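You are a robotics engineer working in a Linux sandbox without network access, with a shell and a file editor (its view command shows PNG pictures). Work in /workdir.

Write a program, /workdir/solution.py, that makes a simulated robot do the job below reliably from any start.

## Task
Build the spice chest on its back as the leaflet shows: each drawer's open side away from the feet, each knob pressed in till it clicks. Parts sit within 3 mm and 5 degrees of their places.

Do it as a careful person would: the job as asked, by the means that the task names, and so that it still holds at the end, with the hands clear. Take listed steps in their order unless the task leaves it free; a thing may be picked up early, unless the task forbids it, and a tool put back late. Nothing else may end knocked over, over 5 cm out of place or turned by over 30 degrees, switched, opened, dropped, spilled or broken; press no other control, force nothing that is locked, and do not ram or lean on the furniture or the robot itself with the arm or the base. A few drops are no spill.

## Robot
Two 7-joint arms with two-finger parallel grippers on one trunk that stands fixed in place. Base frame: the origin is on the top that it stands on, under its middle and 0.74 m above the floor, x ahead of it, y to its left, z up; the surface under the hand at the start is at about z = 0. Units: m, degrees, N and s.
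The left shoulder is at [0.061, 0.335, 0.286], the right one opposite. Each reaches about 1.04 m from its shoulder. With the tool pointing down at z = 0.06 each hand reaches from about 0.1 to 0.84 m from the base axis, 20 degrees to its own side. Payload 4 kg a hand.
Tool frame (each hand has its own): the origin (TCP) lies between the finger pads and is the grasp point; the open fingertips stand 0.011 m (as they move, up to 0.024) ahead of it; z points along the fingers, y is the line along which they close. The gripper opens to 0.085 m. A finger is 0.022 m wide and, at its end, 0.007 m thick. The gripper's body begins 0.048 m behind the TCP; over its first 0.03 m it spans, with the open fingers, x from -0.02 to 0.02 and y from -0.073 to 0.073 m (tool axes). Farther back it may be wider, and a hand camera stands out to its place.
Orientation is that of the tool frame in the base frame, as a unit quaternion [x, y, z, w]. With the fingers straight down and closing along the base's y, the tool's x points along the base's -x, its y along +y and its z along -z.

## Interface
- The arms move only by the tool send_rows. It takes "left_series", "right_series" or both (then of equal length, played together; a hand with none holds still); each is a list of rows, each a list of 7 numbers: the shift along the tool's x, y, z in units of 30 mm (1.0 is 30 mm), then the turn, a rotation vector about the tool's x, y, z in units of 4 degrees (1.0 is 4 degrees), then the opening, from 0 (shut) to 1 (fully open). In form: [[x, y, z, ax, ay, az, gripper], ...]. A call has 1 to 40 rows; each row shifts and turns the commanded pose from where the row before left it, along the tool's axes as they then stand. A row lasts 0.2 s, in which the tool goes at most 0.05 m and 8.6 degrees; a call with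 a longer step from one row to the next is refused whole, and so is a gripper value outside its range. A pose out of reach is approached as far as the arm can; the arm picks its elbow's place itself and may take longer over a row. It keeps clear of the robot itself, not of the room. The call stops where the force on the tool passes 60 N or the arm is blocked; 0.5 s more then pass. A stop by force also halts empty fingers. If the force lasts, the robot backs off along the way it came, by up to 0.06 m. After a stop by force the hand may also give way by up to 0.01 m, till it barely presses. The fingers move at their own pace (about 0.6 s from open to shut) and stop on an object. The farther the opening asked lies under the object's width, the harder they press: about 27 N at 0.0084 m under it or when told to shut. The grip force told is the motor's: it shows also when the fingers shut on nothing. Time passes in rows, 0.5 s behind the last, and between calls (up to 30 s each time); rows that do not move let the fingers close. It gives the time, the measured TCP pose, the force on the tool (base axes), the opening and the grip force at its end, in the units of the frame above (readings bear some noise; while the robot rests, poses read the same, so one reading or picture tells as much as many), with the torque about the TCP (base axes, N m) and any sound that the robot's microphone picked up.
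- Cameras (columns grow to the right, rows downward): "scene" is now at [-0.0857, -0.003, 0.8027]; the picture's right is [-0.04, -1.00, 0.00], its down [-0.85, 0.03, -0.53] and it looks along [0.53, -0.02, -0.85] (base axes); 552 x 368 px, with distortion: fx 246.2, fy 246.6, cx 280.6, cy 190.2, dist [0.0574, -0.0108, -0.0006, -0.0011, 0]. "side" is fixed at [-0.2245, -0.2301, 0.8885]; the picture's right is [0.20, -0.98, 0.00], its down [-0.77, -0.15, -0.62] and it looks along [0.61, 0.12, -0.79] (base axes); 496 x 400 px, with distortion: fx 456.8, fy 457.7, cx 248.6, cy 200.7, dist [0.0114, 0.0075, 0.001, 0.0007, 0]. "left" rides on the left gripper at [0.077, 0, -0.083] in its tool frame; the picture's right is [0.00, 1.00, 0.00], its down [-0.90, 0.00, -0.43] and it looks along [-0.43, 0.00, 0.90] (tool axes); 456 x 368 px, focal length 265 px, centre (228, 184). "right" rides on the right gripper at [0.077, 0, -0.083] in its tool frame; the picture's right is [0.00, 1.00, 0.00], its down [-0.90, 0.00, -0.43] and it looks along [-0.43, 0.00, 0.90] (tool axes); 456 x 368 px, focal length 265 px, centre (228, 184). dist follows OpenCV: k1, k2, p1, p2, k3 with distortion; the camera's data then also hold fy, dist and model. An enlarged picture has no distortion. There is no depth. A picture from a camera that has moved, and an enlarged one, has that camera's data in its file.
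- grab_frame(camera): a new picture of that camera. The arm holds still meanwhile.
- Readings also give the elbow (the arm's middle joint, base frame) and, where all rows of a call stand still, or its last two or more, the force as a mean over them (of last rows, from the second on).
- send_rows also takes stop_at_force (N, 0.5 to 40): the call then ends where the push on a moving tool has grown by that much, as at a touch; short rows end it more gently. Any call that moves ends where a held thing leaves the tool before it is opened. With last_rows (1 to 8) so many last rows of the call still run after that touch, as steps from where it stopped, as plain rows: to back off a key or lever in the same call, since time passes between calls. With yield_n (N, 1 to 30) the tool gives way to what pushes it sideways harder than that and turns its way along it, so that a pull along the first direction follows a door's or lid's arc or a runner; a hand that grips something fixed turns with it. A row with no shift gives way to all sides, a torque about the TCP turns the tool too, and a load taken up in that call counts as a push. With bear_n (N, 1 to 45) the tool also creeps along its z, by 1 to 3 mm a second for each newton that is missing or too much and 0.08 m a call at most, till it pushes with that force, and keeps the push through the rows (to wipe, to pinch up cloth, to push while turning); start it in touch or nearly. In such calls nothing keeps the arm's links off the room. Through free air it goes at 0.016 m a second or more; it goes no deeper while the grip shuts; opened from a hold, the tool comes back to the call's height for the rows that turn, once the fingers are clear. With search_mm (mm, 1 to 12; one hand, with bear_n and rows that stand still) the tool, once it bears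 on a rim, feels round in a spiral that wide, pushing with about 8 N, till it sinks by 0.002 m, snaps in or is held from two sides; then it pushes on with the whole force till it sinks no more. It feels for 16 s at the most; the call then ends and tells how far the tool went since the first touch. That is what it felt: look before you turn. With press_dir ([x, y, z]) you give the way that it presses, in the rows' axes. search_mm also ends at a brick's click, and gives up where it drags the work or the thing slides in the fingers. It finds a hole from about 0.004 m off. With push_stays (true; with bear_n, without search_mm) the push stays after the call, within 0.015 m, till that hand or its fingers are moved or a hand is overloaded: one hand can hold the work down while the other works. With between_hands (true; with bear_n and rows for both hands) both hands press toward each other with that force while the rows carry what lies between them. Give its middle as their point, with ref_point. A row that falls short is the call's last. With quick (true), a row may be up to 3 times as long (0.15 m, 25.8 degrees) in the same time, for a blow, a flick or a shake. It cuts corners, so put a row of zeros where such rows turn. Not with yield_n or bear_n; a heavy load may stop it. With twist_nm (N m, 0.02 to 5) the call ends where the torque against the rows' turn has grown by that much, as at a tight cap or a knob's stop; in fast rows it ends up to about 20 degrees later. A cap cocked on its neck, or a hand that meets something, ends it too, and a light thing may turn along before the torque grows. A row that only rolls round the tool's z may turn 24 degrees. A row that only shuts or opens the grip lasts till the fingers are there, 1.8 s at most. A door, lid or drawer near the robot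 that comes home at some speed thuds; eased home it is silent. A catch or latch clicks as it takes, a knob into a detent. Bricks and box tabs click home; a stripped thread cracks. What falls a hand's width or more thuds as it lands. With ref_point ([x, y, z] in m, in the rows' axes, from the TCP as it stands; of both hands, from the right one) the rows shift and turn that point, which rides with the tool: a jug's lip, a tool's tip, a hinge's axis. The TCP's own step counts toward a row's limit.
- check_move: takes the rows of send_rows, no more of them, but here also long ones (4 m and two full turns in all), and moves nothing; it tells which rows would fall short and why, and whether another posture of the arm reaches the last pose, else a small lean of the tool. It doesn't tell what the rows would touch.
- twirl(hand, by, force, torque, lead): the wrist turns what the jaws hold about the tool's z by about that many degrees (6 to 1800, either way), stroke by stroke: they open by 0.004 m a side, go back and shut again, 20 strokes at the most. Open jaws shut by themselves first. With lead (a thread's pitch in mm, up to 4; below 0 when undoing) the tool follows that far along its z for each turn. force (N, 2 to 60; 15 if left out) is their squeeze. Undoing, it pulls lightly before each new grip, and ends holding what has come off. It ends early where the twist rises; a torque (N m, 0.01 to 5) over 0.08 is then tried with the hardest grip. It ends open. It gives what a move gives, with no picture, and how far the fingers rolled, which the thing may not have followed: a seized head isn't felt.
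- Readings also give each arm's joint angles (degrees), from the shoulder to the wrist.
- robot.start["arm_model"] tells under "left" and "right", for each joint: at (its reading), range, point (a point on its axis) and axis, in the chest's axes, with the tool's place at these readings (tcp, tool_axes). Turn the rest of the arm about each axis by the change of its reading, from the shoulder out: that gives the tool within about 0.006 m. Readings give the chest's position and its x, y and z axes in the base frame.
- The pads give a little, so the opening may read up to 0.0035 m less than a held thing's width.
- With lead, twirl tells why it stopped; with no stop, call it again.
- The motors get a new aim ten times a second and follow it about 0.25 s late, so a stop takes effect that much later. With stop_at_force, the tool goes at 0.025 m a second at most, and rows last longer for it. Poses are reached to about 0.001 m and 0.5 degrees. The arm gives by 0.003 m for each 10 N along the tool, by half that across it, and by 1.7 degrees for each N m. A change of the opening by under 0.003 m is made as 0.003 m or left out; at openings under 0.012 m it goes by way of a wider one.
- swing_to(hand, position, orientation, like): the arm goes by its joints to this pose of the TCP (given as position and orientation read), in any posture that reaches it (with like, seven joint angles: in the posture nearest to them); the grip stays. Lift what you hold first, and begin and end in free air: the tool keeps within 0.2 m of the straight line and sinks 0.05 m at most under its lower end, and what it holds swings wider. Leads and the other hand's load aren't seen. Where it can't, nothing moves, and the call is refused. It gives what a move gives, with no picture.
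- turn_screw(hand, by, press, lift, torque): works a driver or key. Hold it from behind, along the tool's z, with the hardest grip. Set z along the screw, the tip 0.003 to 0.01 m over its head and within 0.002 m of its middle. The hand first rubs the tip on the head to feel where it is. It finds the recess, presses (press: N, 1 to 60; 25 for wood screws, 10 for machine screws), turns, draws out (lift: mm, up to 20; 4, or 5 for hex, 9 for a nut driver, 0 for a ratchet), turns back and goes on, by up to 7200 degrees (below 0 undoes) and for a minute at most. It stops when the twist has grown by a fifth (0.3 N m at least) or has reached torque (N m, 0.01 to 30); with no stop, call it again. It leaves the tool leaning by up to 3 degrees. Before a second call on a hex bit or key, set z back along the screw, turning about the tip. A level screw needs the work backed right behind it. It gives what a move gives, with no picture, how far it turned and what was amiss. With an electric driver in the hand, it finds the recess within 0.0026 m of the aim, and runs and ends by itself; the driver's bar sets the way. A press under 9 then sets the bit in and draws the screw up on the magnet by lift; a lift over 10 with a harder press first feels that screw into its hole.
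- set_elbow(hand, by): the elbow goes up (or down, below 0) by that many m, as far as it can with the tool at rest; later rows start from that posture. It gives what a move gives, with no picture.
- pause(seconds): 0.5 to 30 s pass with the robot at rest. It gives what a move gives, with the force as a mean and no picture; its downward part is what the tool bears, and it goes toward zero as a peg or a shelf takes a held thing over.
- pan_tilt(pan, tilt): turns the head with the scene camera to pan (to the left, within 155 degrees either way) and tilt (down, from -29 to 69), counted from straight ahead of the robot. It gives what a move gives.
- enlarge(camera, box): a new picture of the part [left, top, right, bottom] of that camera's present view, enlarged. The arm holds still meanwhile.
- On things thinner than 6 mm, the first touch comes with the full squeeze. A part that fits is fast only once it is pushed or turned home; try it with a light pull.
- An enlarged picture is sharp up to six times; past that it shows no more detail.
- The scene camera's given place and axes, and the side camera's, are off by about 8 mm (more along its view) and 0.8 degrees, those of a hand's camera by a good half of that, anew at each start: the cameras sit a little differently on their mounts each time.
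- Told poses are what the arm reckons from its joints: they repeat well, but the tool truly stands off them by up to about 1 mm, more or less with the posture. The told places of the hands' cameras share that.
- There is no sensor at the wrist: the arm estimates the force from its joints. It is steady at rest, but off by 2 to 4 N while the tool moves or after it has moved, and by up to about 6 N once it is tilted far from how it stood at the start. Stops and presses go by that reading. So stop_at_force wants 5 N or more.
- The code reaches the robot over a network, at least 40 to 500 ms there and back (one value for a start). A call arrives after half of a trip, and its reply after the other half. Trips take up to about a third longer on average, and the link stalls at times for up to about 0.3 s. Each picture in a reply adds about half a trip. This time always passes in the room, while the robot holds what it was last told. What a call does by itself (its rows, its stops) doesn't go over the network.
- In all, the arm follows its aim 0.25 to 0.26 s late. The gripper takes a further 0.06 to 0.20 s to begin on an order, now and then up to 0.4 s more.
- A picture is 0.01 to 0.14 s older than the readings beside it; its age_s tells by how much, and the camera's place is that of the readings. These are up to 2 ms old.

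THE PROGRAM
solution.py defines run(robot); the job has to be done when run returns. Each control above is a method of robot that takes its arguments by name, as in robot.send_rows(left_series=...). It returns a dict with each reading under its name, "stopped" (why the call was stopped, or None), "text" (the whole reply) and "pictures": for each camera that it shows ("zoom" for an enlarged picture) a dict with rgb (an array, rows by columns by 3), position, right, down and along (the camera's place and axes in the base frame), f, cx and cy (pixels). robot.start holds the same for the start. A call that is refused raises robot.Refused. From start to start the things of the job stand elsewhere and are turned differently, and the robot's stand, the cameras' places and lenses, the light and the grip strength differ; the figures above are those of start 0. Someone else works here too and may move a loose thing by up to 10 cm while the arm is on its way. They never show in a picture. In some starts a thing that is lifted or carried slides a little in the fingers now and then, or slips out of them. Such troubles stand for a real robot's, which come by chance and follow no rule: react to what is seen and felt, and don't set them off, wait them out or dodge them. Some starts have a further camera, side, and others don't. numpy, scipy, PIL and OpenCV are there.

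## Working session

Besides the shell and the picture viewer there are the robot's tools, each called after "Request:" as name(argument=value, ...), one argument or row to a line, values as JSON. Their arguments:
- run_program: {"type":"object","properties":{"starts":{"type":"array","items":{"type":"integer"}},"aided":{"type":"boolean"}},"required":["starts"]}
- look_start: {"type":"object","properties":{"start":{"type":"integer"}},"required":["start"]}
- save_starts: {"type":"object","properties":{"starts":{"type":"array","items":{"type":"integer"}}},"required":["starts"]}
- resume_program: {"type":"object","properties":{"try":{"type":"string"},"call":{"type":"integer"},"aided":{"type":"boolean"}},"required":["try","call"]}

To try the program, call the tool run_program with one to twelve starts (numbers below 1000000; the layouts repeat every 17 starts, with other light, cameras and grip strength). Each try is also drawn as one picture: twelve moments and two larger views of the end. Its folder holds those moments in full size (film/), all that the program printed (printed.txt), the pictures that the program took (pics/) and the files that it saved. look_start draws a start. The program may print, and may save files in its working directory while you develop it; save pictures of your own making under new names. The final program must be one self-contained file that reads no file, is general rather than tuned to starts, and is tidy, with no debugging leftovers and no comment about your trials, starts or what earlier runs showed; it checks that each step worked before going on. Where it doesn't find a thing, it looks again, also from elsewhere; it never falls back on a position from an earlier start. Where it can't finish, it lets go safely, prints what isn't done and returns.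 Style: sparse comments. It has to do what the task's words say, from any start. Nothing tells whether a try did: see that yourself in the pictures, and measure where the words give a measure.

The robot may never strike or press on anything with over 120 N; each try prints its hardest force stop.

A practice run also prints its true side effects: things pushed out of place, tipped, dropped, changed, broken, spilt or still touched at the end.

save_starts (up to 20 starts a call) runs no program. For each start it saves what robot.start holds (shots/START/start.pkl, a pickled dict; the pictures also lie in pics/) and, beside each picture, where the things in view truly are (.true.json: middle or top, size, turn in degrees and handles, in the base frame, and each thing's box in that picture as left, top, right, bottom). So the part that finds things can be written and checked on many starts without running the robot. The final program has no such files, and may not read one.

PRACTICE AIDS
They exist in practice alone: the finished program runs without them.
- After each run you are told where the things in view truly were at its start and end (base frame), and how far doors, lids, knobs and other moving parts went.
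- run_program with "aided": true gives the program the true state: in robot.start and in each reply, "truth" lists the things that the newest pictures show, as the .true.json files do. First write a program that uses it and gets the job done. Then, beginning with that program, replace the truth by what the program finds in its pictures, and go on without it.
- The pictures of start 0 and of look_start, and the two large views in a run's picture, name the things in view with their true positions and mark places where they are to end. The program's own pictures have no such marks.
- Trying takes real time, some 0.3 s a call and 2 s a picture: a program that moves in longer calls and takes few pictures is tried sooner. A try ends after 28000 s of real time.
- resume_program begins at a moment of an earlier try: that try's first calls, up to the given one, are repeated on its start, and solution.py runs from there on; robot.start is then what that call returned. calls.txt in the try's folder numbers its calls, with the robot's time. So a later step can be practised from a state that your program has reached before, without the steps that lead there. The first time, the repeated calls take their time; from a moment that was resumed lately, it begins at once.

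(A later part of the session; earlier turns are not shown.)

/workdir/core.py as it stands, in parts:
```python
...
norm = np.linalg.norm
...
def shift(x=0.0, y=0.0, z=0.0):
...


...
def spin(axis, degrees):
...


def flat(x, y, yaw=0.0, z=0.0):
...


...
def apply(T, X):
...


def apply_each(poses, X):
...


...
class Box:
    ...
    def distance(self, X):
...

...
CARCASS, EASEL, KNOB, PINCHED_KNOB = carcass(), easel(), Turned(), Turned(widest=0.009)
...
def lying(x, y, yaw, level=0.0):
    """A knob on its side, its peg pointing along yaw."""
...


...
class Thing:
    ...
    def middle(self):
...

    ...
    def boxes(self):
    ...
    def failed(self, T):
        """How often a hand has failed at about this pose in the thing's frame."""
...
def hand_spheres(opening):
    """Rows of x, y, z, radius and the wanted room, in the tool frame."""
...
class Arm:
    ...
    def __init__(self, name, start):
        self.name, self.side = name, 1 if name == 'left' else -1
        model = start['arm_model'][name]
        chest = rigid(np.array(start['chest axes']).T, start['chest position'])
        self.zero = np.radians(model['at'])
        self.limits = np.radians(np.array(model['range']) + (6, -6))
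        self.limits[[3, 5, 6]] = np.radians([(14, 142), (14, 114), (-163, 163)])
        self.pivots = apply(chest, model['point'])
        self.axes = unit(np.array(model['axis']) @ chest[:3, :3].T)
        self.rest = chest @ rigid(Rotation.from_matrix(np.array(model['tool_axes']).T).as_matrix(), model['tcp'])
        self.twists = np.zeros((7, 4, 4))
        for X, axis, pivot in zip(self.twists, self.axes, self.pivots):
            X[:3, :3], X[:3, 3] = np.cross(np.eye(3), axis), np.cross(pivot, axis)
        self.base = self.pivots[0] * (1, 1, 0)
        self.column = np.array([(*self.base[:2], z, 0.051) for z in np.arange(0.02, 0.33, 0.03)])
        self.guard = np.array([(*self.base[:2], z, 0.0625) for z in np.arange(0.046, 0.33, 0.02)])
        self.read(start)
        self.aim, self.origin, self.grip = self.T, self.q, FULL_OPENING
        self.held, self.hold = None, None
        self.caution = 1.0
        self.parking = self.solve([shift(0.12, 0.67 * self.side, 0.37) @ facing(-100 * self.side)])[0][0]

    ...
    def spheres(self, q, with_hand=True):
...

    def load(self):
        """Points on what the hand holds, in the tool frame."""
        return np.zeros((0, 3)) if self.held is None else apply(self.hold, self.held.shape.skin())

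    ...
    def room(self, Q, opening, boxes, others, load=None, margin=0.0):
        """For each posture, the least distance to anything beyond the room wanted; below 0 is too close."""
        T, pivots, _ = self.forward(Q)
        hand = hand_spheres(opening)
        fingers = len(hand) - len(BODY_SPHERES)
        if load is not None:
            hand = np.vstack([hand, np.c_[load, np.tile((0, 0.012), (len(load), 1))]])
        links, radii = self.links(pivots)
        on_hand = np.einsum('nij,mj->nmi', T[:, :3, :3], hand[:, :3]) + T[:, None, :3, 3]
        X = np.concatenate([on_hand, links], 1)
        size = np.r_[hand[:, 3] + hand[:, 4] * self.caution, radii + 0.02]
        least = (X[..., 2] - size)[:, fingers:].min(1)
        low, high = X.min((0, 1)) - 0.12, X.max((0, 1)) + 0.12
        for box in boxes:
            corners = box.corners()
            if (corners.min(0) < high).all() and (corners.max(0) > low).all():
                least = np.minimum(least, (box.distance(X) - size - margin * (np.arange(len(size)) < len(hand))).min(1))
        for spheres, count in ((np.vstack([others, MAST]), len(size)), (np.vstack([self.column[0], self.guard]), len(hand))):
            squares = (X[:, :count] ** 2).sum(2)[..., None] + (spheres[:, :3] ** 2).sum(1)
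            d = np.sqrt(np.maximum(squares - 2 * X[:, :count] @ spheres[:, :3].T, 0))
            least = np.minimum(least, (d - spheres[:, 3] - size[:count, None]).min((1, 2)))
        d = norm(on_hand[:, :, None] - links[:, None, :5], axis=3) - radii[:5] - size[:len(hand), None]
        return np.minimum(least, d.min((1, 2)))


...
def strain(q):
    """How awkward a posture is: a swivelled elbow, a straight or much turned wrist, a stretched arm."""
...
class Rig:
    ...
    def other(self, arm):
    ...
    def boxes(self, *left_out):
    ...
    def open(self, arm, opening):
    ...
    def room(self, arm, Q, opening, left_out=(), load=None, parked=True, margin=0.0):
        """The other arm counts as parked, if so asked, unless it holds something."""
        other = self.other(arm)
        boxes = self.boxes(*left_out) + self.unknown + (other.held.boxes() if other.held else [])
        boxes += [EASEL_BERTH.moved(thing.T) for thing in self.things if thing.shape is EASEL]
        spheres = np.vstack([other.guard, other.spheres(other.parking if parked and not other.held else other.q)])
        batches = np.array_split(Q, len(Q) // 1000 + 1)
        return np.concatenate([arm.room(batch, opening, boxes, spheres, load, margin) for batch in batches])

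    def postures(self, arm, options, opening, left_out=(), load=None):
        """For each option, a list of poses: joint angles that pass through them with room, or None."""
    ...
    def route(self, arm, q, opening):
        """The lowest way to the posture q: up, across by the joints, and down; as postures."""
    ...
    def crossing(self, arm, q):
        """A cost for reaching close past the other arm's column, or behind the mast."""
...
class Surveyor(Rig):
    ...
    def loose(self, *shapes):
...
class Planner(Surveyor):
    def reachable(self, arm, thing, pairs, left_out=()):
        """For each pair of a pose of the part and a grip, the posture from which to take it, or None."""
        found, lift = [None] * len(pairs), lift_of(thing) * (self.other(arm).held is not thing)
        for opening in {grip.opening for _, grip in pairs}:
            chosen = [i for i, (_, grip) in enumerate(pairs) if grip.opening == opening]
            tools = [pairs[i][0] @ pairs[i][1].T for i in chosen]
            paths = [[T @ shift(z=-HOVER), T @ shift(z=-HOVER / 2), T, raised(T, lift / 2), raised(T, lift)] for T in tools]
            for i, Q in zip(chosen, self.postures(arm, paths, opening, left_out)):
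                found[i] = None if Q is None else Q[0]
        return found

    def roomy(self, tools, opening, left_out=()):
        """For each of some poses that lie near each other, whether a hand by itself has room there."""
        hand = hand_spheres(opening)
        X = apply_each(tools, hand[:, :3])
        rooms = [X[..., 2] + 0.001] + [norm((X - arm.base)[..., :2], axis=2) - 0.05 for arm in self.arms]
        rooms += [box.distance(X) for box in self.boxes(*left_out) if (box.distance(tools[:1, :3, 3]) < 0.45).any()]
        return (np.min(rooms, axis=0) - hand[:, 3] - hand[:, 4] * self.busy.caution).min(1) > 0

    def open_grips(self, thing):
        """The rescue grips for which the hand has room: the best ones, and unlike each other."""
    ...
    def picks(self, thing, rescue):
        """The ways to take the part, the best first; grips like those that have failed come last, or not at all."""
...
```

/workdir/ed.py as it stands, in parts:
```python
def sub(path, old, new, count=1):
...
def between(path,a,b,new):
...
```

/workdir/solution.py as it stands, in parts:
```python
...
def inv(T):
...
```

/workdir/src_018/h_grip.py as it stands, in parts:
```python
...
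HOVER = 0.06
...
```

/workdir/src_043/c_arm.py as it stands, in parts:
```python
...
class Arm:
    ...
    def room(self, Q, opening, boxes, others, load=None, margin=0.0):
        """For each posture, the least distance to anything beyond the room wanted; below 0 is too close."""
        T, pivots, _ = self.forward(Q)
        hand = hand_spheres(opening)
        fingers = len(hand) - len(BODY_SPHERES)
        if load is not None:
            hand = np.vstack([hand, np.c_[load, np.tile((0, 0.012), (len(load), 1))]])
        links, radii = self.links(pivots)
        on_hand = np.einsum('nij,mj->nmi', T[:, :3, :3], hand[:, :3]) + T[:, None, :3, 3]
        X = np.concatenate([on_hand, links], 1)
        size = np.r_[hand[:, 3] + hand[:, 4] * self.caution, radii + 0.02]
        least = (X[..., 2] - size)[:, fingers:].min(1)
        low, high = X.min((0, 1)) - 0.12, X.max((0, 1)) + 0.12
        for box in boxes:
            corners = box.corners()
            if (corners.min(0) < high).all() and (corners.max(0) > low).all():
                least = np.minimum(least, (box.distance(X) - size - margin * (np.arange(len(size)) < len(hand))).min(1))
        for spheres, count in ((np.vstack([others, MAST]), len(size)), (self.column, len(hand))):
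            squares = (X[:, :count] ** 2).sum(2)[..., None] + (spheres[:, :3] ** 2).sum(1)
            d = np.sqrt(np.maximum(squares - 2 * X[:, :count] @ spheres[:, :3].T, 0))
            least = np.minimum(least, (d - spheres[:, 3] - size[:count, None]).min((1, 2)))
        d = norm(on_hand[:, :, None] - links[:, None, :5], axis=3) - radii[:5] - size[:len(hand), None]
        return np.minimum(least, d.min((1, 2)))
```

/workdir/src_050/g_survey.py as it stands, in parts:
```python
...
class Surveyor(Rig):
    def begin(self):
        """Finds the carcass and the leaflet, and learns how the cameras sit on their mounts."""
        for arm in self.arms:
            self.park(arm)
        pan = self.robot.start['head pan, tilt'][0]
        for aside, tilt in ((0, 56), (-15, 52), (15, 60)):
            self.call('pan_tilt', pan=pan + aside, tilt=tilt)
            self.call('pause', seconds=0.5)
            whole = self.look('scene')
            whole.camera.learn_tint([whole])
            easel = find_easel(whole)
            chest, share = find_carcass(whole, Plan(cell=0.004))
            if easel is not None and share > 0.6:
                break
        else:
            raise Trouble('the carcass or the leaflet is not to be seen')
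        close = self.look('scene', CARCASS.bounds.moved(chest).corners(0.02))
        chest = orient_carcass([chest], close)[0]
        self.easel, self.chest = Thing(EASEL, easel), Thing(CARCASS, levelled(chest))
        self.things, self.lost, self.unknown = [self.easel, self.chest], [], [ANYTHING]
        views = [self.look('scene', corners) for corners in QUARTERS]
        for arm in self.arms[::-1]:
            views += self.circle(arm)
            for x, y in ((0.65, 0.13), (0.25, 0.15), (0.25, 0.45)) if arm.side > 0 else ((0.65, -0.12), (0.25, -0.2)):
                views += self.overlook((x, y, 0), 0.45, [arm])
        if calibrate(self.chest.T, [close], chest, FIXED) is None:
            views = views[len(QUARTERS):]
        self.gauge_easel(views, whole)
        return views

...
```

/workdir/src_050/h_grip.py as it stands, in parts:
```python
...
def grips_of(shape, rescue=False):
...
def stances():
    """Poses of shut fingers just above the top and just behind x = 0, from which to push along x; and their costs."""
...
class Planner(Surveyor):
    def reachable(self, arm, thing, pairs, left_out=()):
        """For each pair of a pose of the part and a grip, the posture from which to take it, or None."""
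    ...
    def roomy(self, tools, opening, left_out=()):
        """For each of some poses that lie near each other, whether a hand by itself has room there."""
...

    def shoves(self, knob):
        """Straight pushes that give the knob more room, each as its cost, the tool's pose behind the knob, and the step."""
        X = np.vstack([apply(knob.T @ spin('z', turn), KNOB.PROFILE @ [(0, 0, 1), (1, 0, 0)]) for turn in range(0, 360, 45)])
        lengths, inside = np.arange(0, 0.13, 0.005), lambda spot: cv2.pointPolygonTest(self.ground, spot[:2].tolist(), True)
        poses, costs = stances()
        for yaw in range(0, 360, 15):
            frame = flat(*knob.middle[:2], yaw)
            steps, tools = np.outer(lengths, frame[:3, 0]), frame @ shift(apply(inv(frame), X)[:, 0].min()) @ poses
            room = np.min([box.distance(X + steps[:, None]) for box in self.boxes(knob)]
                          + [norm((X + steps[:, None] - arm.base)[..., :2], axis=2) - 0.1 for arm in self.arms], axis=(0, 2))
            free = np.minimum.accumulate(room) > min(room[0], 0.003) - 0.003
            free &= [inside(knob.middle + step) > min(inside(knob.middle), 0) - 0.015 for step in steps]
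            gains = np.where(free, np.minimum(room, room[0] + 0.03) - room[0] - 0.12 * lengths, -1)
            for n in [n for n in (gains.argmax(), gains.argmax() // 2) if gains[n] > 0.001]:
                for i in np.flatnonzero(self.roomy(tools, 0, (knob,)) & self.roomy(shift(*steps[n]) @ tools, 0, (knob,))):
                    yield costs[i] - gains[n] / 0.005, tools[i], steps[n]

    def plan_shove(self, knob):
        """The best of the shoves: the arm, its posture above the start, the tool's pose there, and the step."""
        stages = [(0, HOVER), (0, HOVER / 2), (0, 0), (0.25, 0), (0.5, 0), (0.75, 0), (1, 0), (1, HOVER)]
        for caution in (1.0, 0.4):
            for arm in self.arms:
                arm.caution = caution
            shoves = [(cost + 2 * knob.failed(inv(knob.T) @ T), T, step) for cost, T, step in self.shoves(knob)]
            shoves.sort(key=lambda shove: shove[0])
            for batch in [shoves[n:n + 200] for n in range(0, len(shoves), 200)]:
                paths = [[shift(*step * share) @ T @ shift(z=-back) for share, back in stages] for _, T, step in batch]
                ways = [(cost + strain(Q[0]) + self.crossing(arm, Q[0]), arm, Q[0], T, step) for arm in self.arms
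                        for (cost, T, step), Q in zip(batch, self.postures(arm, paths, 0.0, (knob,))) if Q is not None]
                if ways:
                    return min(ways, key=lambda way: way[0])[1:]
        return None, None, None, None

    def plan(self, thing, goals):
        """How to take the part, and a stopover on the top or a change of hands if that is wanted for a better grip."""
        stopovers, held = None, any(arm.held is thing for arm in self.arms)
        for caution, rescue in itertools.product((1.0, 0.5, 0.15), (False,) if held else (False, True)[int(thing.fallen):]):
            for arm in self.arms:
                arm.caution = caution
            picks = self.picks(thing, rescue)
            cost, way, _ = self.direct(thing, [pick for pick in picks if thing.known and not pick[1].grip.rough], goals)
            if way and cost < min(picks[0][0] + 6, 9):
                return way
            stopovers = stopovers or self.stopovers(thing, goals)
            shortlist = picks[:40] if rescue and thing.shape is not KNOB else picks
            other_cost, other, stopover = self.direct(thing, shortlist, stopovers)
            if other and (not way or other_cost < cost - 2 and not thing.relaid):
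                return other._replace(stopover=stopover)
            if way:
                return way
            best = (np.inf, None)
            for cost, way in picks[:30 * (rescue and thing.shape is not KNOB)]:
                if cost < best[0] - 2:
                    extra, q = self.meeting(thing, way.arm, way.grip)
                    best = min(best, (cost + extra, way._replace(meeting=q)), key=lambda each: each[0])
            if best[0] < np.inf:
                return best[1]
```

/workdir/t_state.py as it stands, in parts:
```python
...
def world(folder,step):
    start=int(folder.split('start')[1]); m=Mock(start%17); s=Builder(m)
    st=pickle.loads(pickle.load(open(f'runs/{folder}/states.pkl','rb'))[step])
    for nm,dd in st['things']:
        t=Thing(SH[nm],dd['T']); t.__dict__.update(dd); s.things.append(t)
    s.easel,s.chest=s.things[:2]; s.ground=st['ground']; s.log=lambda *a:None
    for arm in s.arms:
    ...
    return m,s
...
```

```bash
cd /workdir; export OPENBLAS_NUM_THREADS=1; cat > /tmp/e.py <<'P'
from ed import *
sub('c_arm.py', "        self.guard = np.array([(*self.base[:2], z, 0.0625) for z in np.arange(0.046, 0.33, 0.02)])\n", "")
sub('c_arm.py', "(np.vstack([self.column[0], self.guard]), len(hand))", "(self.column, len(hand))")
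sub('c_arm.py', "    def load(self):\n", '''    def admits(self, tools, opening):
        """For each pose, whether the robot's own guard round this arm's column lets a hand come there."""
        hand = hand_spheres(opening)
        X = apply_each(tools, hand[:, :3]) - self.base
        distances = norm(X - np.clip(X, (0, 0, 0.046), (0, 0, 0.33)), axis=2) - hand[:, 3]
        return distances.min(1) > 0.055 + 0.007 * self.caution

    def load(self):
''')
sub('e_rig.py', "np.vstack([other.guard, other.spheres(other.parking if parked and not other.held else other.q)])", "other.spheres(other.parking if parked and not other.held else other.q)")
sub('h_grip.py', """            for i, Q in zip(chosen, self.postures(arm, paths, opening, left_out)):
                found[i] = None if Q is None else Q[0]
""", """            admitted = np.all([each.admits(np.array(paths)[:, n], opening) for each in self.arms for n in (0, 2)], axis=0)
            for i, Q, good in zip(chosen, self.postures(arm, paths, opening, left_out), admitted):
                found[i] = Q[0] if good and Q is not None else None
""")
sub('h_grip.py', """        rooms = [X[..., 2] + 0.001] + [norm((X - arm.base)[..., :2], axis=2) - 0.05 for arm in self.arms]
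        rooms += [box.distance(X) for box in self.boxes(*left_out) if (box.distance(tools[:1, :3, 3]) < 0.45).any()]
        return (np.min(rooms, axis=0) - hand[:, 3] - hand[:, 4] * self.busy.caution).min(1) > 0
""", """        rooms = [X[..., 2] + 0.001] + [norm((X - arm.base)[..., :2], axis=2) - 0.05 for arm in self.arms]
        rooms += [box.distance(X) for box in self.boxes(*left_out) if (box.distance(tools[:1, :3, 3]) < 0.45).any()]
        free = (np.min(rooms, axis=0) - hand[:, 3] - hand[:, 4] * self.busy.caution).min(1) > 0
        return np.all([free] + [arm.admits(tools, opening) for arm in self.arms], axis=0)
""")
P
PYTHONPATH=. python3 /tmp/e.py; grep -n "guard" src/*.py; cat src/[a-i]_*.py > core.py; cat vv.py | head -12; grep -n "core" dev.py mock.py vv.py t_dr.py | head
python3 - <<'P' > /tmp/lay.txt
import glob,os,pickle
best={}
for f in sorted(glob.glob('/workdir/runs/0[345]*/states.pkl')):
    d=os.path.basename(os.path.dirname(f)); s=int(d.split('start')[1])
    try: st=pickle.load(open(f,'rb'))
    except: continue
    if 9 in st and 0 in st: best[s%17]=d
print(*[best[k] for k in sorted(best)],sep='\n')
P
wc -l /tmp/lay.txt; sed -n '/def shove/,/def advance/p' src/i_build.py; sed -n '/def take(/,/^    def [a-z_]*(self/p' src/i_build.py | head -70
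```

```text
src/c_arm.py:126:        """For each pose, whether the robot's own guard round this arm's column lets a hand come there."""
from core import *
import pickle,glob,sys,time
from PIL import Image
def loadv(path):
    d=pickle.load(open(path+'/views.pkl','rb')); cams={}
    for n,c in d['cameras'].items():
        cams[n]=Camera.__new__(Camera); cams[n].__dict__.update(c)
    views=[]
    for tag,vd,name,fing in d['views']:
        v=View.__new__(View); v.__dict__.update(vd); v.rgb=cv2.imdecode(vd['rgb'],-1); v.clear=cv2.imdecode(vd['open'],-1).astype(np.float32)*9 if 'open' in vd else cv2.imdecode(vd['clear'],-1).astype(np.float32)/5000
        v.image=cv2.GaussianBlur(v.rgb.astype(np.float32),(0,0),0.7); v.camera=cams[name]; v.fingers=[Box(*b) for b in fing]; v.tag=tag
        views.append(v)
dev.py:675:    score = -1e-4 * norm(poses[:, :3, 3] - T[:3, 3], axis=1)
dev.py:686:                score[some] += np.sqrt(np.minimum(norm(left - right, axis=2), 50)).sum(1)
dev.py:687:    return poses[score.argmax()]
dev.py:765:        """Rectangles of half sizes a and b that are filled and stand free: (score, pose), best first."""
dev.py:780:            score = cv2.filter2D(votes, -1, kernel.astype(np.float32), borderType=cv2.BORDER_CONSTANT)
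dev.py:781:            yaws[score > best] = yaw
dev.py:782:            best = np.maximum(best, score)
dev.py:1136:        scores = np.clip((on - np.maximum(left, right)) / 0.2, -1, 1).mean(1)
dev.py:1137:        if scores.max() > best[0]:
dev.py:1138:            best = (scores.max(), flat(*spots[scores.argmax(), :2], yaw))
17 /tmp/lay.txt
    def shove(self, knob):
        """Pushes a knob that no grip reaches into the open with shut fingers; False if there is no way to."""
        arm, q, T, step = self.plan_shove(knob)
        if arm:
            self.log('shove', arm.name, arm.caution, knob.middle * 1000, step * 1000)
            knob.failures.append(inv(knob.T) @ T)
            self.travel(arm, q, 0.0)
            self.centre(arm, T @ shift(z=-0.035), (0, 0, 0.035))
            self.feel(arm, T)
            self.log('beside', (arm.T[:3, 3] - T[:3, 3]) * 1000)
            if gap(arm.T, T)[0] < 0.003:
                self.feel(arm, shift(*step) @ T)
                knob.T = shift(*(arm.T - T)[:2, 3]) @ knob.T
            self.forget(knob)
            self.move(arm, arm.T @ shift(z=-HOVER))
        return bool(arm)

    def let_go(self, arm):
        arm.held = None
        self.open(arm, arm.opening + RELEASE + 0.002)

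    def land(self, arm, goals):
        """Brings the held part above the best of the goals, and returns that."""
        landings = self.landings(arm, arm.held, arm.hold, arm.opening, goals)
        if not landings:
            raise NoWay(f'the {arm.name} hand cannot bring the {arm.held.shape.name} to its place')
        self.travel(arm, landings[0][2])
        self.follow(arm, [], rest=1)
        return landings[0][1]

    def watch(self, arm):
        """The camera that sees the held part along the line of the jaws: the other hand's, or else the head's."""
        axis = abs(arm.hold[1, :2]).argmax()
        watcher = self.face(arm.held, (1, -1), 0.02, 55, 0.36, [self.other(arm)], axis)
        self.busy = arm
        return watcher.name if watcher else 'scene'

    def set_down(self, arm, goals):
        thing, goal = arm.held, self.land(arm, goals)
        if thing.shape in BOARDS and goal[2, 2] > 0.9:
            side = self.watch(arm)
            views = [self.look(arm.name), self.look(side, thing.shape.bounds.moved(thing.T).corners(0.03))]
            self.gauge_hold(arm, views[:1 + (side != 'scene')])
        T = goal @ inv(arm.hold)
        self.move(arm, raised(T, 0.025))
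        self.sink(arm, T[2, 3] - 0.002, 6, 0.002)
        self.log('set down', (arm.T[:3, 3] - T[:3, 3]) * 1000, arm.force)
        self.let_go(arm)
        thing.T, thing.relaid = goal, True
        self.follow(arm, line(arm.aim, arm.T @ shift(z=-0.04), 0.02), rest=1)

    def put_aside(self, arm):
        """Leaves the held part on a free place, or failing that where it is."""
        thing = arm.held
        self.lift(arm, max(0.125 - lowest(thing.shape, thing.T), 0))
        for tilt in (0, 90, -90):
            with contextlib.suppress(NoWay):
                return self.set_down(arm, self.free_places(thing, tilt))
        self.sink(arm, arm.T[2, 3] - min(lowest(thing.shape, thing.T), arm.lowest(arm.q[None])), 6)
        self.let_go(arm)
        self.forget(thing)

    def withdraw(self):
        """Empties both hands and takes them up, clear of anything that may have fallen."""
        for arm in sorted(self.arms, key=lambda each: bool(each.held)):
            for _ in range(2):
                with contextlib.suppress(Trouble):
                    if arm.held:
                        self.put_aside(arm)
                    if not self.other(arm).held:
                        self.rise(arm, 0.22 - arm.lowest(arm.q[None]))
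                    break


# ---------------------------------------------------------------- building

class Builder(Handler):
    def gauge_chest(self, view):
        """Measures the carcass as this camera sees it; what is in it goes along."""
        T = self.see_chest(view)
        if T is None:
            self.doubted.append(self.chest)
            raise Trouble('the carcass is not where it was')
        self.place_chest(T)

    def side_view(self, name, thing):
        """A picture of the part and the carcass, its camera's place made to agree with the carcass."""
        view = self.look(name, np.vstack([each.shape.bounds.moved(each.T).corners(0.012) for each in (thing, self.chest)]))
        T = self.see_chest(view)
        if T is not None:
            view.told = self.chest.T @ inv(T) @ view.told
        return [view] * (T is not None)

    def gauge(self, arm, side):
        """Measures the carcass and the held part, with the help of a camera at the side if there is one."""
        view = self.look(arm.name)
        self.gauge_chest(view)
        return self.gauge_hold(arm, [view] + (self.side_view(side, arm.held) if side else []))

    def enter(self, arm, level, bevel, depth):
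        """Sinks by depth below the level at which the part meets the rim, pushing harder once the bevel leads it."""
        for force in (6, 11):
            self.sink(arm, level - depth, force, 0.001)
            self.log('down', '', (arm.T[2, 3] - level) * 1000, arm.force)
            if not depth - 0.0018 > level - arm.T[2, 3] > bevel:
                break
        return level - arm.T[2, 3] > depth - 0.0018

    def lower(self, arm, home, side):
        """Sinks the part that has entered as far as the hand can go, and sets it straight again where it sticks."""
        for force in (10, 12, 12):
            T = home()
            rise = self.shortfall(arm.held, T, arm.opening, 0.04) or -0.002
            self.sink(arm, T[2, 3] + rise, force)
            self.log('down', '', rise, (arm.T[:3, 3] - T[:3, 3]) * 1000, arm.force)
            if arm.T[2, 3] < T[2, 3] + max(rise, 0) + 0.002:
                break
            self.gauge(arm, side)
            if gap(arm.T, home())[1] > 1:
                self.feel(arm, raised(home(), arm.held.T[2, 3] - FLOOR + 0.002), 15)

    def slide_in(self, arm, seat):
        """Lowers the held board or drawer into its place, trying a little aside where it catches on the rim."""
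        thing, side, hold = arm.held, None, arm.hold
        overhead = (abs(apply(inv(hold), CAMERA[:3, 3])) < thing.shape.half + 0.015)[:2].all()
        for n, peck in enumerate(PECKS):
            home = lambda: self.chest.T @ seat @ shift(*0.0009 * peck) @ inv(arm.hold)
            if not side and (n or overhead or thing.shape in BOARDS or self.gauge(arm, None) < 0.7
                             or gap(hold, arm.hold)[1] > 2):
                side = self.watch(arm)
                self.gauge(arm, side)
            self.move(arm, raised(home(), DEPTH + 0.009))
            self.follow(arm, [], rest=1)
            self.gauge(arm, side)
            T = home()
            self.centre(arm, raised(T, DEPTH + 0.006), arm.hold[:3, 3])
            self.log('above', arm, seat)
            if self.enter(arm, T[2, 3] + DEPTH, 0.002, 0.009):
                if side:
                    self.gauge(arm, side)
                if gap(T, home())[1] < 1.2 and abs(T[2, 3] - home()[2, 3]) < 0.003:
                    self.lower(arm, home, side)
                    return side
            self.move(arm, raised(arm.T, T[2, 3] + DEPTH + 0.035 - arm.T[2, 3]))
            self.follow(arm, [], rest=1)
            if side:
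                self.gauge(arm, side)
        raise Trouble(f'the {thing.shape.name} does not go in')

    def is_home(self, arm, thing, seat, side):
        """Whether the pictures show the board or drawer down in its place."""
        view, T = self.look(arm.name), self.chest.T @ seat
        self.gauge_chest(view)
        views = [view] + (self.side_view(side, Thing(thing.shape, T)) if side else [])
        return find_seated(thing.shape, self.chest.T @ seat, views, self.boxes(thing))

    def sight_hole(self, hole, view):
        """The camera's place and its line of sight to the middle of the hole; nothing if the hole is partly hidden."""
        boxes = [box for knob in self.fitted(KNOB) for box in knob.boxes()] + self.held_boxes()
        rims = [Box(box.T, box.half + 0.001) for box in self.chest.boxes()]
        T = slide(HOLE, hole, [view], boxes, 0.006, 0)
        T, share = fit(HOLE, T, [view], boxes, 0.0015, (0.005, 0.005, 0.001, 1e-5, 1e-5, 1e-5), slack=0.0003)
        self.log('hole', share, (T[:3, 3] - hole[:3, 3]) * 1000, view.sees(apply(hole, HOLE.points), rims).mean())
        if share < 0.85 and not view.sees(apply(hole @ shift(z=0.0005), HOLE.points), rims).all():
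            return []
        if share < 0.6:
            self.doubted.append(self.chest)
            raise Trouble('a hole is not where it should be')
        return [(view.T[:3, 3], unit(apply(T, (0, 0, DEPTH)) - view.T[:3, 3]))]

    def locate_hole(self, hole, sights):
        """Where the lines of sight meet, near the level of the drawers' fronts."""
        weights = [np.eye(3) - np.outer(way, way) for _, way in sights] + [np.diag((1e-6, 1e-6, 0.03))]
        points = [eye for eye, _ in sights] + [(*hole[:2, 3], RIM)]
        mouth = np.linalg.solve(sum(weights), sum(W @ point for W, point in zip(weights, points)))
        self.log('mouth', mouth * 1000)
        return rigid(hole[:3, :3], mouth - (0, 0, DEPTH))

    def peg_in(self, arm, seat):
        """Sets the held knob's peg in its hole; returns the knob's place as found."""
        hole = self.chest.T @ seat @ shift(z=-DEPTH - STEM)
        close = lambda T, shape: shape.bounds.moved(T).corners(0.005)
        if self.gauge_hold(arm, [self.look(arm.name, close(arm.held.T, KNOB))]) < 0.75:
            raise Trouble('a knob sits askew in the fingers')
        steep = self.sight_hole(hole, self.look(arm.name, close(hole, HOLE)))
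        hole = self.locate_hole(hole, steep)
        home = lambda: hole @ shift(z=DEPTH + STEM) @ inv(arm.hold)
        for peck in PECKS:
            self.move(arm, raised(home(), PEG + 0.007))
            self.follow(arm, [], rest=1)
            view = self.look(arm.name, np.vstack([close(hole, HOLE), close(arm.held.T, KNOB)]))
            self.gauge_hold(arm, [view])
            hole = self.locate_hole(hole, steep + self.sight_hole(hole, view))
            T = shift(*apply(spin('z', heading(view.T[:3, 2])), (*0.0012 * peck, 0))) @ home()
            self.centre(arm, raised(T, PEG + 0.003), apply(arm.hold, (0, 0, -STEM - PEG)))
            self.log('above', arm, seat)
            if self.enter(arm, T[2, 3] + PEG, 0.0006, 0.007):
                return inv(self.chest.T) @ hole @ shift(z=DEPTH + STEM)
        raise Trouble('a knob does not find its hole')

    def thumb(self, spot, travel, force):
        """Presses on the spot with shut fingertips."""
        poses = [shift(*spot) @ facing(yaw) @ shift(z=-fingertip(0) - 0.02) for yaw in range(0, 360, 30)]
        arm = self.visit(poses, opening=0.0)
        if arm is None:
            raise Trouble('no hand can press there')
        T = shift(*spot) @ facing(heading(-arm.T[:3, 0])) @ shift(z=-fingertip(0))
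        self.centre(arm, raised(T, 0.008), (0, 0, fingertip(0)))
        self.sink(arm, T[2, 3] - travel, force, 0.001)
        self.log('thumb', (arm.T[:3, 3] - T[:3, 3]) * 1000, arm.force, self.heard)
        self.move(arm, raised(T, 0.04))

    def click(self, seat):
        """Presses a knob that stands in its hole till it clicks."""
        top = apply(self.chest.T @ seat, (0, 0, 0.007))
        for force in (25, 32, 40):
            if self.heard.rfind('snap') <= self.heard.rfind('pop'):
                self.thumb(top, 0.012, force)
        return self.heard.rfind('snap') > self.heard.rfind('pop')

    def insert(self, arm, seat):
        thing, self.heard = arm.held, ''
        seat = inv(self.chest.T) @ self.land(arm, alike(thing.shape, self.chest.T @ seat))
        if thing.shape is KNOB:
            seat = self.peg_in(arm, seat)
        else:
            side = self.slide_in(arm, seat)
        self.let_go(arm)
        home = False
        try:
            self.lift(arm, max(0.06, 0.16 - arm.T[2, 3]))
            home = self.click(seat) if thing.shape is KNOB else self.is_home(arm, thing, seat, side)
        finally:
            if not home:
                self.forget(thing)
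        if home:
            thing.seat, thing.T = seat, self.chest.T @ seat
        self.log('done', arm, seat)

    def push_home(self, thing, seat):
        """Deals with a part that is in its place already, or part way in; False if it is not."""
        for goal in alike(thing.shape, self.chest.T @ seat) if thing.known else ():
            foot, angle = apply(inv(goal), thing.T[:3, 3]), gap(goal, thing.T)[1]
            if norm(foot[:2]) < 0.0025 and foot[2] < 0.002 and angle < (8 if thing.shape is KNOB else 2):
                if thing.shape is KNOB:
                    self.heard = ''
                    self.click(seat)
                thing.seat, thing.T = inv(self.chest.T) @ goal, goal
                return True
            feet = apply(inv(goal) @ thing.T, np.outer((-1, 1), thing.shape.half * (1, 0, 0)))
            entered = abs(feet[:, 1]).max() < 0.004 and abs(foot[0]) < 0.008 and feet[:, 2].max() < DEPTH - 0.003
            if thing.shape is not KNOB and entered and angle < 12 and self.pushes < 5:
                ends = apply(thing.T, [(side * (thing.shape.half[0] - 0.02), 0, DEPTH) for side in (-1, 1)])
                spot = max(ends, key=lambda end: end[2]) if angle > 0.7 else ends.mean(0)
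                self.pushes += 1
                self.thumb(spot, min(spot[2] - RIM + 0.002, np.ptp(ends[:, 2]) + 0.003 + (angle <= 0.7)), 18)
                self.forget(thing)
                return True
        return False

    def carry_out(self, thing, way, seat):
        self.log('plan', thing.shape.name, way.arm.name, way.grip.cost, way.arm.caution,
                 'stopover' * (way.stopover is not None), 'meeting' * (way.meeting is not None))
        if self.pick(thing, way.arm, way.grip, way.q):
            if way.meeting is not None:
                self.travel(way.arm, way.meeting)
                self.gauge_hold(way.arm, [self.look(way.arm.name)])
            elif way.stopover is not None:
                self.set_down(way.arm, [way.stopover])
            else:
                self.insert(way.arm, seat)

    def advance(self, shape, seat):
```

```bash
cd /workdir; export OPENBLAS_NUM_THREADS=1; (python3 t_feas3.py $(head -9 /tmp/lay.txt) > /tmp/a.txt 2>&1 &) ; python3 t_feas3.py $(tail -8 /tmp/lay.txt) > /tmp/b.txt 2>&1; sleep 20; cat /tmp/a.txt /tmp/b.txt | cut -c1-220; sed -n '/    def pick(/,/    def shove/p' src/i_build.py; sed -n '/    def travel(/,/    def look/p' src/e_rig.py
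```

```text
049_start500021 5.0/1.0S 4.0/1.0S 0.8/1.0 4.0/1.0S 4.0/1.0S 4.7/1.0S 13
049_start500022 5.3/1.0S 6.0/1.0S 0.3/1.0 0.0/1.0 0.4/1.0 0.0/1.0 10
049_start500023 4.7/1.0S 4.0/1.0S 0.8/1.0 5.3/1.0S 4.7/1.0S 6.4/1.0S 16
039_start54 8.3/1.0S 5.3/1.0S 4.0/1.0S 0.0/1.0 0.0/1.0 0.3/1.0 12
041_start72 6.5/0.5S 4.0/1.0S 0.0/1.0 0.0/1.0 0.0/1.0 0.0/1.0 11
039_start56 6.5/1.0S 0.8/1.0 4.7/1.0S 2.1/1.0 0.4/1.0 8
039_start57 0.0/1.0 0.4/1.0 0.3/1.0 6.5/1.0S 0.0/1.0 7.9/0.15S 14
039_start58 4.0/1.0S 4.0/1.0S 0.0/1.0 6.0/1.0S 6.9/1.0S 0.0/1.0 12
039_start59 5.3/1.0S 5.5/1.0S 0.8/1.0 0.0/1.0 6.9/1.0S 0.0/1.0 10
041_start77 4.0/1.0S 0.4/1.0 6.9/1.0S 0.8/1.0 4.0/1.0S 0.4/1.0 11
049_start500014 5.0/1.0S 6.4/1.0S 6.9/1.0S 0.3/1.0 0.4/1.0 6.4/1.0S 15
049_start500015 0.8/1.0 6.9/0.15S 0.0/1.0 0.8/1.0 2.1/1.0 SHOVE[ 158. -158.][ -0. -65.]c1.0z[ 0.26 -0.   -0.97] 5.3/1.0S 32
049_start500016 0.4/1.0 6.0/1.0S 4.0/1.0S 4.0/1.0S 0.0/1.0 0.0/1.0 10
049_start500017 5.9/1.0S 5.9/0.5S 4.0/1.0S 2.1/1.0 6.4/1.0S 0.0/1.0 15
049_start500018 7.0/1.0S 6.9/1.0S 4.0/1.0S 2.1/1.0 0.0/1.0 4.7/1.0S 14
049_start500019 4.0/1.0S 5.3/1.0S 0.8/1.0 5.3/1.0S 5.3/1.0S 0.4/1.0 13
049_start500020 5.5/1.0S 4.0/1.0S 0.8/1.0 6.9/1.0S 0.8/1.0 4.7/1.0S 13
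    def pick(self, thing, arm, grip, q):
        """Takes the part from where it is, be that the other hand; False if it stands otherwise than planned for."""
        planned, giver = thing.T, self.other(arm)
        poses = [T for T in viewpoints(thing.middle, [0.22], (0, 20, -15)) if not self.hidden(thing, T)]
        watcher = self.hidden(thing, arm.forward(q[None])[0][0]) and (self.visit(poses, [arm]) or self.visit(poses))
        thing.failures.append(grip.T)
        if not watcher:
            self.travel(arm, q, grip.opening)
        self.sight(watcher or arm, thing)
        distance, angle = gap(planned, thing.T)
        if distance > 0.005 or angle > 8:
            thing.failures.pop()
            return False
        if watcher:
            self.travel(arm, q, grip.opening)
        T = thing.T @ grip.T
        self.centre(arm, T @ shift(z=-0.035), (0, 0, 0.035))
        self.feel(arm, T)
        if gap(arm.T, T)[0] < 0.003:
            self.open(arm, 0)
        self.log('grip', arm.opening, grip.width, untwist(inv(T) @ arm.T) * (1000, 1000, 1000, 57, 57, 57))
        least = 0.016 if thing.shape is KNOB else grip.width - 0.004 - 0.005 * grip.rough
        if not least < arm.opening < grip.width + 0.003:
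            self.open(arm, grip.opening)
            self.move(arm, T @ shift(z=-HOVER))
            if giver.held is not thing:
                self.forget(thing)
            raise Trouble(f'the {arm.name} hand did not get hold of a {thing.shape.name}')
        thing.failures.pop()
        lift = lift_of(thing)
        arm.held, arm.hold = thing, grip.hold
        if giver.held is thing:
            self.let_go(giver)
            self.move(giver, giver.T @ shift(z=-HOVER))
        else:
            self.work_free(arm)
            self.lift(arm, lift)
        return True

    def work_free(self, arm):
        """Tries whether a part that is in the carcass comes up without it, and else leaves it there."""
        thing, T = arm.held, arm.T
        if CARCASS.bounds.moved(self.chest.T).distance(thing.middle - (0, 0, 0.04)) > 0 or not self.chest_in_sight(arm):
            return
        self.feel(arm, raised(T, 0.012), 15)
        if not self.chest_in_sight(arm):
            self.feel(arm, T)
            self.let_go(arm)
            self.move(arm, T @ shift(z=-HOVER))
            self.forget(thing)
            raise Trouble(f'a {thing.shape.name} is wedged in the carcass')

    def chest_in_sight(self, arm):
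        return self.see_chest(self.look(arm.name)) is not None

    def shove(self, knob):
    def travel(self, arm, q, opening=None, alone=False):
        """Goes round all known things to the posture q; the other arm makes way first, unless it holds something."""
        if not alone and not self.other(arm).held:
            self.park(self.other(arm))
            self.busy = arm
        if opening is not None:
            arm.grip = opening
        origin, opening = arm.q, arm.opening if opening is None else opening
        for _ in range(3):
            across, down = self.route(arm, q, opening)
            self.log('route', arm, across is not None, q)
            if across is None:
                self.back_out(arm)
            elif not self.sweep(arm, across):
                self.ease(arm)
            else:
                if abs(arm.q - down[0]).max() > np.radians(18):
                    self.straighten(arm, down[0])
                if len(down) == 1 or self.sweep(arm, down):
                    arm.origin = origin
                    return
        raise NoWay(f'the {arm.name} arm finds no way')

    def rise(self, arm, by):
        """Takes the hand up along the freest straight way."""
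        height, room = arm.T[2, 3] + by, lambda Q: self.room(arm, Q, arm.opening, load=arm.load(), parked=False)
        Q, levels = max(self.exits(arm, arm.q, room), key=lambda each: min(each[1][-1], height))
        if by > 0:
            self.sweep(arm, Q[:np.searchsorted(levels, height) + 1])

    def ease(self, arm):
        """Takes the hand a little way to where the arm has most room."""
        ways = unit(np.array(list(itertools.product((0, -1, 1), repeat=3)), float))
        Q, free = arm.solve([shift(*way * step) @ arm.T for way in ways for step in (0.01, 0.025, 0.04)], seed=arm.q)
        room = np.where(free & arm.allows(Q, arm.q), self.room(arm, Q, arm.opening, load=arm.load(), parked=False), -1)
        best = np.minimum(room, 0.05).reshape(-1, 3).sum(1).argmax()
        self.follow(arm, line(arm.aim, shift(*0.04 * ways[best]) @ arm.T), rest=1)

    def back_out(self, arm):
        """Takes an arm that is hemmed in up, or back toward where it came from."""
        if arm.T[2, 3] < 0.2:
            return self.lift(arm, 0.06)
        across, _ = self.route(arm, arm.origin, arm.opening)
        if across is None:
            return self.ease(arm)
        self.sweep(arm, across)

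    def straighten(self, arm, q):
        """Brings the elbow and the wrist back to the planned posture."""
        T = arm.forward(q[None])[0][0]
        room = self.room(arm, np.linspace(arm.q, q, 9), arm.opening, load=arm.load(), parked=False)
        if room.min() > min(room[0], room[-1], 0) - 0.004:
            with contextlib.suppress(NoWay):
                self.call('swing_to', hand=arm.name, position=T[:3, 3].tolist(), like=np.degrees(q).tolist(),
                          orientation=Rotation.from_matrix(T[:3, :3]).as_quat().tolist())
                arm.aim = arm.T

    def park(self, arm):
        if gap(arm.T, arm.forward(arm.parking[None])[0][0])[0] > 0.02:
            self.travel(arm, arm.parking, alone=True)

    def look(self, name, around=None, zoom=5.0):
```

```bash
cd /workdir; export OPENBLAS_NUM_THREADS=1; sed -i 's/0.055 + 0.007 \* self.caution/0.052 + 0.01 * self.caution/' src/c_arm.py; cat src/[a-i]_*.py > core.py; grep -n "ground" src/*.py | cut -c1-190; grep -n "^BLOCK\|^RACK\|def block\|def rack" -A3 src/b_shapes.py | head -20
cat > t_noise.py <<'P'
from t_feas3 import *
rng=np.random.default_rng(0)
for folder,xy in eval(sys.argv[1]):
    m,s=world(folder,9)
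    k=min(s.loose(KNOB),key=lambda k:norm(k.middle[:2]-xy))
    for o in s.loose(KNOB):
        if o is not k: s.things.remove(o)
    T0={t:t.T for t in s.things if t.seat is None and t is not s.chest}; out=[]
    for n in range(12):
        for t,T in T0.items():
            d=rng.normal(size=3)*((0.0012,0.0012,3) if t is k else (0.0015,0.0015,0.7))
            t.T=shift(*d[:2],0)@shift(*T[:3,3])@spin('z',d[2])@shift(*-T[:3,3])@T
        cnt=[]
        for c in (1,0.5,0.15):
            for a in s.arms: a.caution=c
            cnt.append(len(s.picks(k,False)))
        out.append('/'.join(map(str,cnt)))
    print(folder,xy,*out,flush=True)
P
(python3 t_noise.py "[('039_start57',(0.135,0.339)),('041_start72',(0.094,0.397)),('039_start57',(0.093,0.203))]" > /tmp/a.txt 2>&1 &); python3 t_noise.py "[('049_start500015',(0.158,-0.16)),('049_start500015',(0.182,0.08)),('049_start500017',(0.143,0.234))]"; sleep 5; cat /tmp/a.txt
```

```text
src/g_survey.py:328:        self.ground = cv2.convexHull(corners[corners[:, 2] < 0.01, :2].astype(np.float32))
src/h_grip.py:208:        """The roomiest poses in which the part stands, or lies on its side, within the ground that the kit covers."""
src/h_grip.py:212:                 if cv2.pointPolygonTest(self.ground, (x, y), True) > 0.01]
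src/h_grip.py:255:        lengths, inside = np.arange(0, 0.13, 0.005), lambda spot: cv2.pointPolygonTest(self.ground, spot[:2].tolist(), True)
175:RACK, BLOCK = slab('rack', 0.0915, 0.057, 0.02), slab('knob block', 0.072, 0.034, 0.0175)
176-SINGLE_SHELF, DOUBLE_SHELF = Board('single groove shelf', 0.173, 1), Board('double groove shelf', 0.173, 2)
177-WIDE_DIVIDER, NARROW_DIVIDER = Board('wide divider', 0.048), Board('narrow divider', 0.040)
178-LONG_DRAWER = Drawer('long drawer', 0.1646, 0.051, (-0.0433, 0.0433))
049_start500015 (0.158, -0.16) 0/0/0 0/0/0 0/0/0 0/0/0 0/0/0 0/0/0 0/0/0 0/0/0 0/0/0 0/0/0 0/0/0 0/0/0
049_start500015 (0.182, 0.08) 239/240/240 240/241/241 237/238/239 240/240/240 235/236/238 235/238/238 235/236/237 240/240/240 233/236/236 234/237/237 235/236/236 242/242/242
049_start500017 (0.143, 0.234) 0/6/10 1/4/10 0/4/13 0/2/15 0/2/15 0/3/11 1/4/12 0/2/15 0/2/13 1/6/8 0/2/12 1/4/11
039_start57 (0.135, 0.339) 0/4/7 0/1/5 0/0/1 0/3/7 0/0/0 0/3/9 0/1/4 0/1/4 0/0/0 0/0/1 0/0/1 0/0/0
041_start72 (0.094, 0.397) 10/15/16 10/15/16 11/12/15 9/12/15 11/11/13 11/15/15 12/16/16 9/10/10 12/15/16 10/12/15 10/12/15 10/12/15
```

```bash
cd /workdir; export OPENBLAS_NUM_THREADS=1; sed -n 322,330p src/g_survey.py; cat > /tmp/e.py <<'P'
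from ed import *
between('h_grip.py', "    def shoves(self, knob):", "    def plan(self, thing, goals):", '''    def shoves(self, knob):
        """Straight pushes that give the knob more room, each as its step and the tool's poses behind it, the best first."""
        X = np.vstack([apply(knob.T @ spin('z', turn), KNOB.PROFILE @ [(0, 0, 1), (1, 0, 0)]) for turn in range(0, 360, 45)])
        lengths, inside = np.arange(0, 0.13, 0.005), lambda spot: cv2.pointPolygonTest(self.ground, spot[:2].tolist(), True)
        poses, costs = stances()
        for yaw in range(0, 360, 15):
            frame = flat(*knob.middle[:2], yaw)
            steps, tools = np.outer(lengths, frame[:3, 0]), frame @ shift(apply(inv(frame), X)[:, 0].min()) @ poses
            room = np.min([box.distance(X + steps[:, None]) for box in self.boxes(knob)]
                          + [norm((X + steps[:, None] - arm.base)[..., :2], axis=2) - 0.1 for arm in self.arms], axis=(0, 2))
            free = np.minimum.accumulate(room) > min(room[0], 0.003) - 0.003
            free &= [inside(knob.middle + step) > min(inside(knob.middle), 0) - 0.015 for step in steps]
            gains = np.where(free, np.minimum(room, room[0] + 0.03) - room[0] - 0.12 * lengths, -1)
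            for n in [n for n in (gains.argmax(), gains.argmax() * 2 // 3, gains.argmax() // 3) if gains[n] > 0.001]:
                usable = np.flatnonzero(self.roomy(tools, 0, (knob,)) & self.roomy(shift(*steps[n]) @ tools, 0, (knob,)))
                options = [(costs[i] + 2 * knob.failed(inv(knob.T) @ tools[i]) - gains[n] / 0.01, tools[i]) for i in usable]
                if options:
                    yield steps[n], sorted(options, key=lambda option: option[0])[:60]

    def prospect(self, knob, spot):
        """The share of the ways in which the knob may come to lie at this spot that leave a hand a grip on it."""
        grips, hits = grips_of(KNOB), []
        for yaw in range(0, 360, 45):
            T = lying(0, 0, yaw)
            T = shift(*(spot - Thing(KNOB, T).middle)[:2]) @ T
            usable = np.flatnonzero(self.roomy(T @ np.array([grip.T for grip in grips]), 0.036, (knob,)))
            pairs = [(T, grips[i]) for i in usable[::len(usable) // 12 + 1]]
            hits.append(any(q is not None for arm in self.arms for q in self.reachable(arm, knob, pairs, (knob,))))
        return np.mean(hits)

    def plan_shove(self, knob):
        """The best of the shoves: the arm, its posture above the start, the tool's pose there, and the step."""
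        stages = [(0, HOVER), (0, HOVER / 2), (0, 0), (0.25, 0), (0.5, 0), (0.75, 0), (1, 0), (1, HOVER)]
        best, ways = (np.inf, 1.0, None, None, None, None), []
        for caution in (1.0, 0.4):
            self.set_caution(caution)
            for (step, options), arm in itertools.product(self.shoves(knob), self.arms):
                paths = [[shift(*step * share) @ T @ shift(z=-back) for share, back in stages] for _, T in options]
                own = [(cost + strain(Q[0]) + self.crossing(arm, Q[0]) + 3 * (1 - caution), caution, arm, Q[0], T, step)
                       for (cost, T), Q in zip(options, self.postures(arm, paths, 0.0, (knob,))) if Q is not None]
                ways += sorted(own, key=lambda way: way[0])[:1]
        for cost, *way in sorted(ways, key=lambda way: way[0]):
            if cost < best[0]:
                cost += 20 * (1 - self.prospect(knob, knob.middle + way[-1]))
                best = min(best, (cost, *way), key=lambda each: each[0])
        self.set_caution(best[1])
        return best[2:]

    def set_caution(self, caution):
        for arm in self.arms:
            arm.caution = caution

''')
sub('h_grip.py', """            for arm in self.arms:
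                arm.caution = caution
            picks = self.picks(thing, rescue)""", """            self.set_caution(caution)
            picks = self.picks(thing, rescue)""")
P
PYTHONPATH=. python3 /tmp/e.py; grep -n "caution" src/*.py | cut -c1-140; grep -n "^def lying" -A4 src/*.py; grep -n "def failed" -A5 src/*.py
```

```text
        self.notice_block(close, spot)
        views += close
        self.notice_knobs(views)
        self.hunt(DEEP_DRAWER, lambda: len(self.loose(*DRAWERS)) >= 5)
        self.unknown = []
        corners = np.vstack([box.corners() for box in self.boxes()] + [arm.base for arm in self.arms])
        self.ground = cv2.convexHull(corners[corners[:, 2] < 0.01, :2].astype(np.float32))
src/c_arm.py:60:        self.caution = 1.0
src/c_arm.py:130:        return distances.min(1) > 0.052 + 0.01 * self.caution
src/c_arm.py:152:        size = np.r_[hand[:, 3] + hand[:, 4] * self.caution, radii + 0.02]
src/h_grip.py:133:        free = (np.min(rooms, axis=0) - hand[:, 3] - hand[:, 4] * self.busy.caution).min(1) > 0
src/h_grip.py:165:            grips = [grip._replace(opening=grip.opening - 0.006 * (1 - self.busy.caution)) for grip in grips]
src/h_grip.py:286:        for caution in (1.0, 0.4):
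src/h_grip.py:287:            self.set_caution(caution)
src/h_grip.py:290:                own = [(cost + strain(Q[0]) + self.crossing(arm, Q[0]) + 3 * (1 - caution), caution, arm, Q[0], T, step)
src/h_grip.py:297:        self.set_caution(best[1])
src/h_grip.py:300:    def set_caution(self, caution):
src/h_grip.py:302:            arm.caution = caution
src/h_grip.py:307:        for caution, rescue in itertools.product((1.0, 0.5, 0.15), (False,) if held else (False, True)[int(thing.fallen):]
src/h_grip.py:308:            self.set_caution(caution)
src/i_build.py:123:            self.log('shove', arm.name, arm.caution, knob.middle * 1000, step * 1000)
src/i_build.py:380:        self.log('plan', thing.shape.name, way.arm.name, way.grip.cost, way.arm.caution,
src/b_shapes.py:194:def lying(x, y, yaw, level=0.0):
src/b_shapes.py-195-    """A knob on its side, its peg pointing along yaw."""
src/b_shapes.py-196-    return flat(x, y, yaw, level + 0.0104) @ spin('y', -78)
src/b_shapes.py-197-
src/b_shapes.py-198-
src/b_shapes.py:225:    def failed(self, T):
src/b_shapes.py-226-        """How often a hand has failed at about this pose in the thing's frame."""
src/b_shapes.py-227-        return sum(max(np.divide(gap(T, other), (0.02, 20))) < 1 for other in self.failures)
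```

```bash
cd /workdir; export OPENBLAS_NUM_THREADS=1; cat > /tmp/e.py <<'P'
from ed import *
sub('g_survey.py', """        corners = np.vstack([box.corners() for box in self.boxes()] + [arm.base for arm in self.arms])
""", """        feet = [Box(shift(*arm.base), (0.045, 0.045, 0.001)) for arm in self.arms]
        corners = np.vstack([box.corners() for box in self.boxes() + feet])
""")
sub('t_state.py' if False else '/workdir/t_state.py', "s.ground=st['ground']; ", "s.ground=cv2.convexHull(np.vstack([st['ground'].reshape(-1,2)]+[a.base[:2]+(x,y) for a in s.arms for x in (-.045,.045) for y in (-.045,.045)]).astype(np.float32)); ")
P
PYTHONPATH=. python3 /tmp/e.py; cat src/[a-i]_*.py > core.py
cat > t_sh.py <<'P'
from t_feas3 import *
for folder,xy,moved in eval(sys.argv[1]):
    m,s=world(folder,9)
    k=min(s.loose(KNOB),key=lambda k:norm(k.middle[:2]-xy))
    for o in s.loose(KNOB):
        if o is not k: s.things.remove(o)
    if moved: k.T=lying(*moved)
    t0=time.time(); arm,q,T,step=s.plan_shove(k); t=time.time()-t0
    print(folder,(k.middle*1000).round(),arm and (arm.name,arm.caution,(step*1000).round(),T[:3,2],s.prospect(k,k.middle+step),s.route(arm,q,0.0)[0] is not None),'here',s.prospect(k,k.middle),round(t),flush=True)
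P
(python3 t_sh.py "[('039_start57',(0.135,0.339),0),('039_start57',(0.135,0.339),(0.098,0.28,0))]" > /tmp/a.txt 2>&1 &); python3 t_sh.py "[('049_start500015',(0.158,-0.16),0),('049_start500017',(0.143,0.234),0)]"; sleep 5; cat /tmp/a.txt
```

```text
049_start500015 [ 158. -158.    9.] ('left', 1.0, array([ -0., -65.,   0.]), array([ 0.26, -0.  , -0.97]), np.float64(1.0), True) here 0.375 5
049_start500017 [144. 234.   8.] ('left', 1.0, array([-20., -35.,   0.]), array([-0.51, -0.52, -0.68]), np.float64(1.0), True) here 1.0 9
039_start57 [133. 340.   8.] ('left', 1.0, array([  8., -13.,   0.]), array([-0.12, -0.65, -0.75]), np.float64(0.0), True) here 0.125 6
039_start57 [107. 280.   9.] ('left', 0.4, array([17., 10.,  0.]), array([ 0.75,  0.43, -0.5 ]), np.float64(0.0), False) here 0.0 6
```

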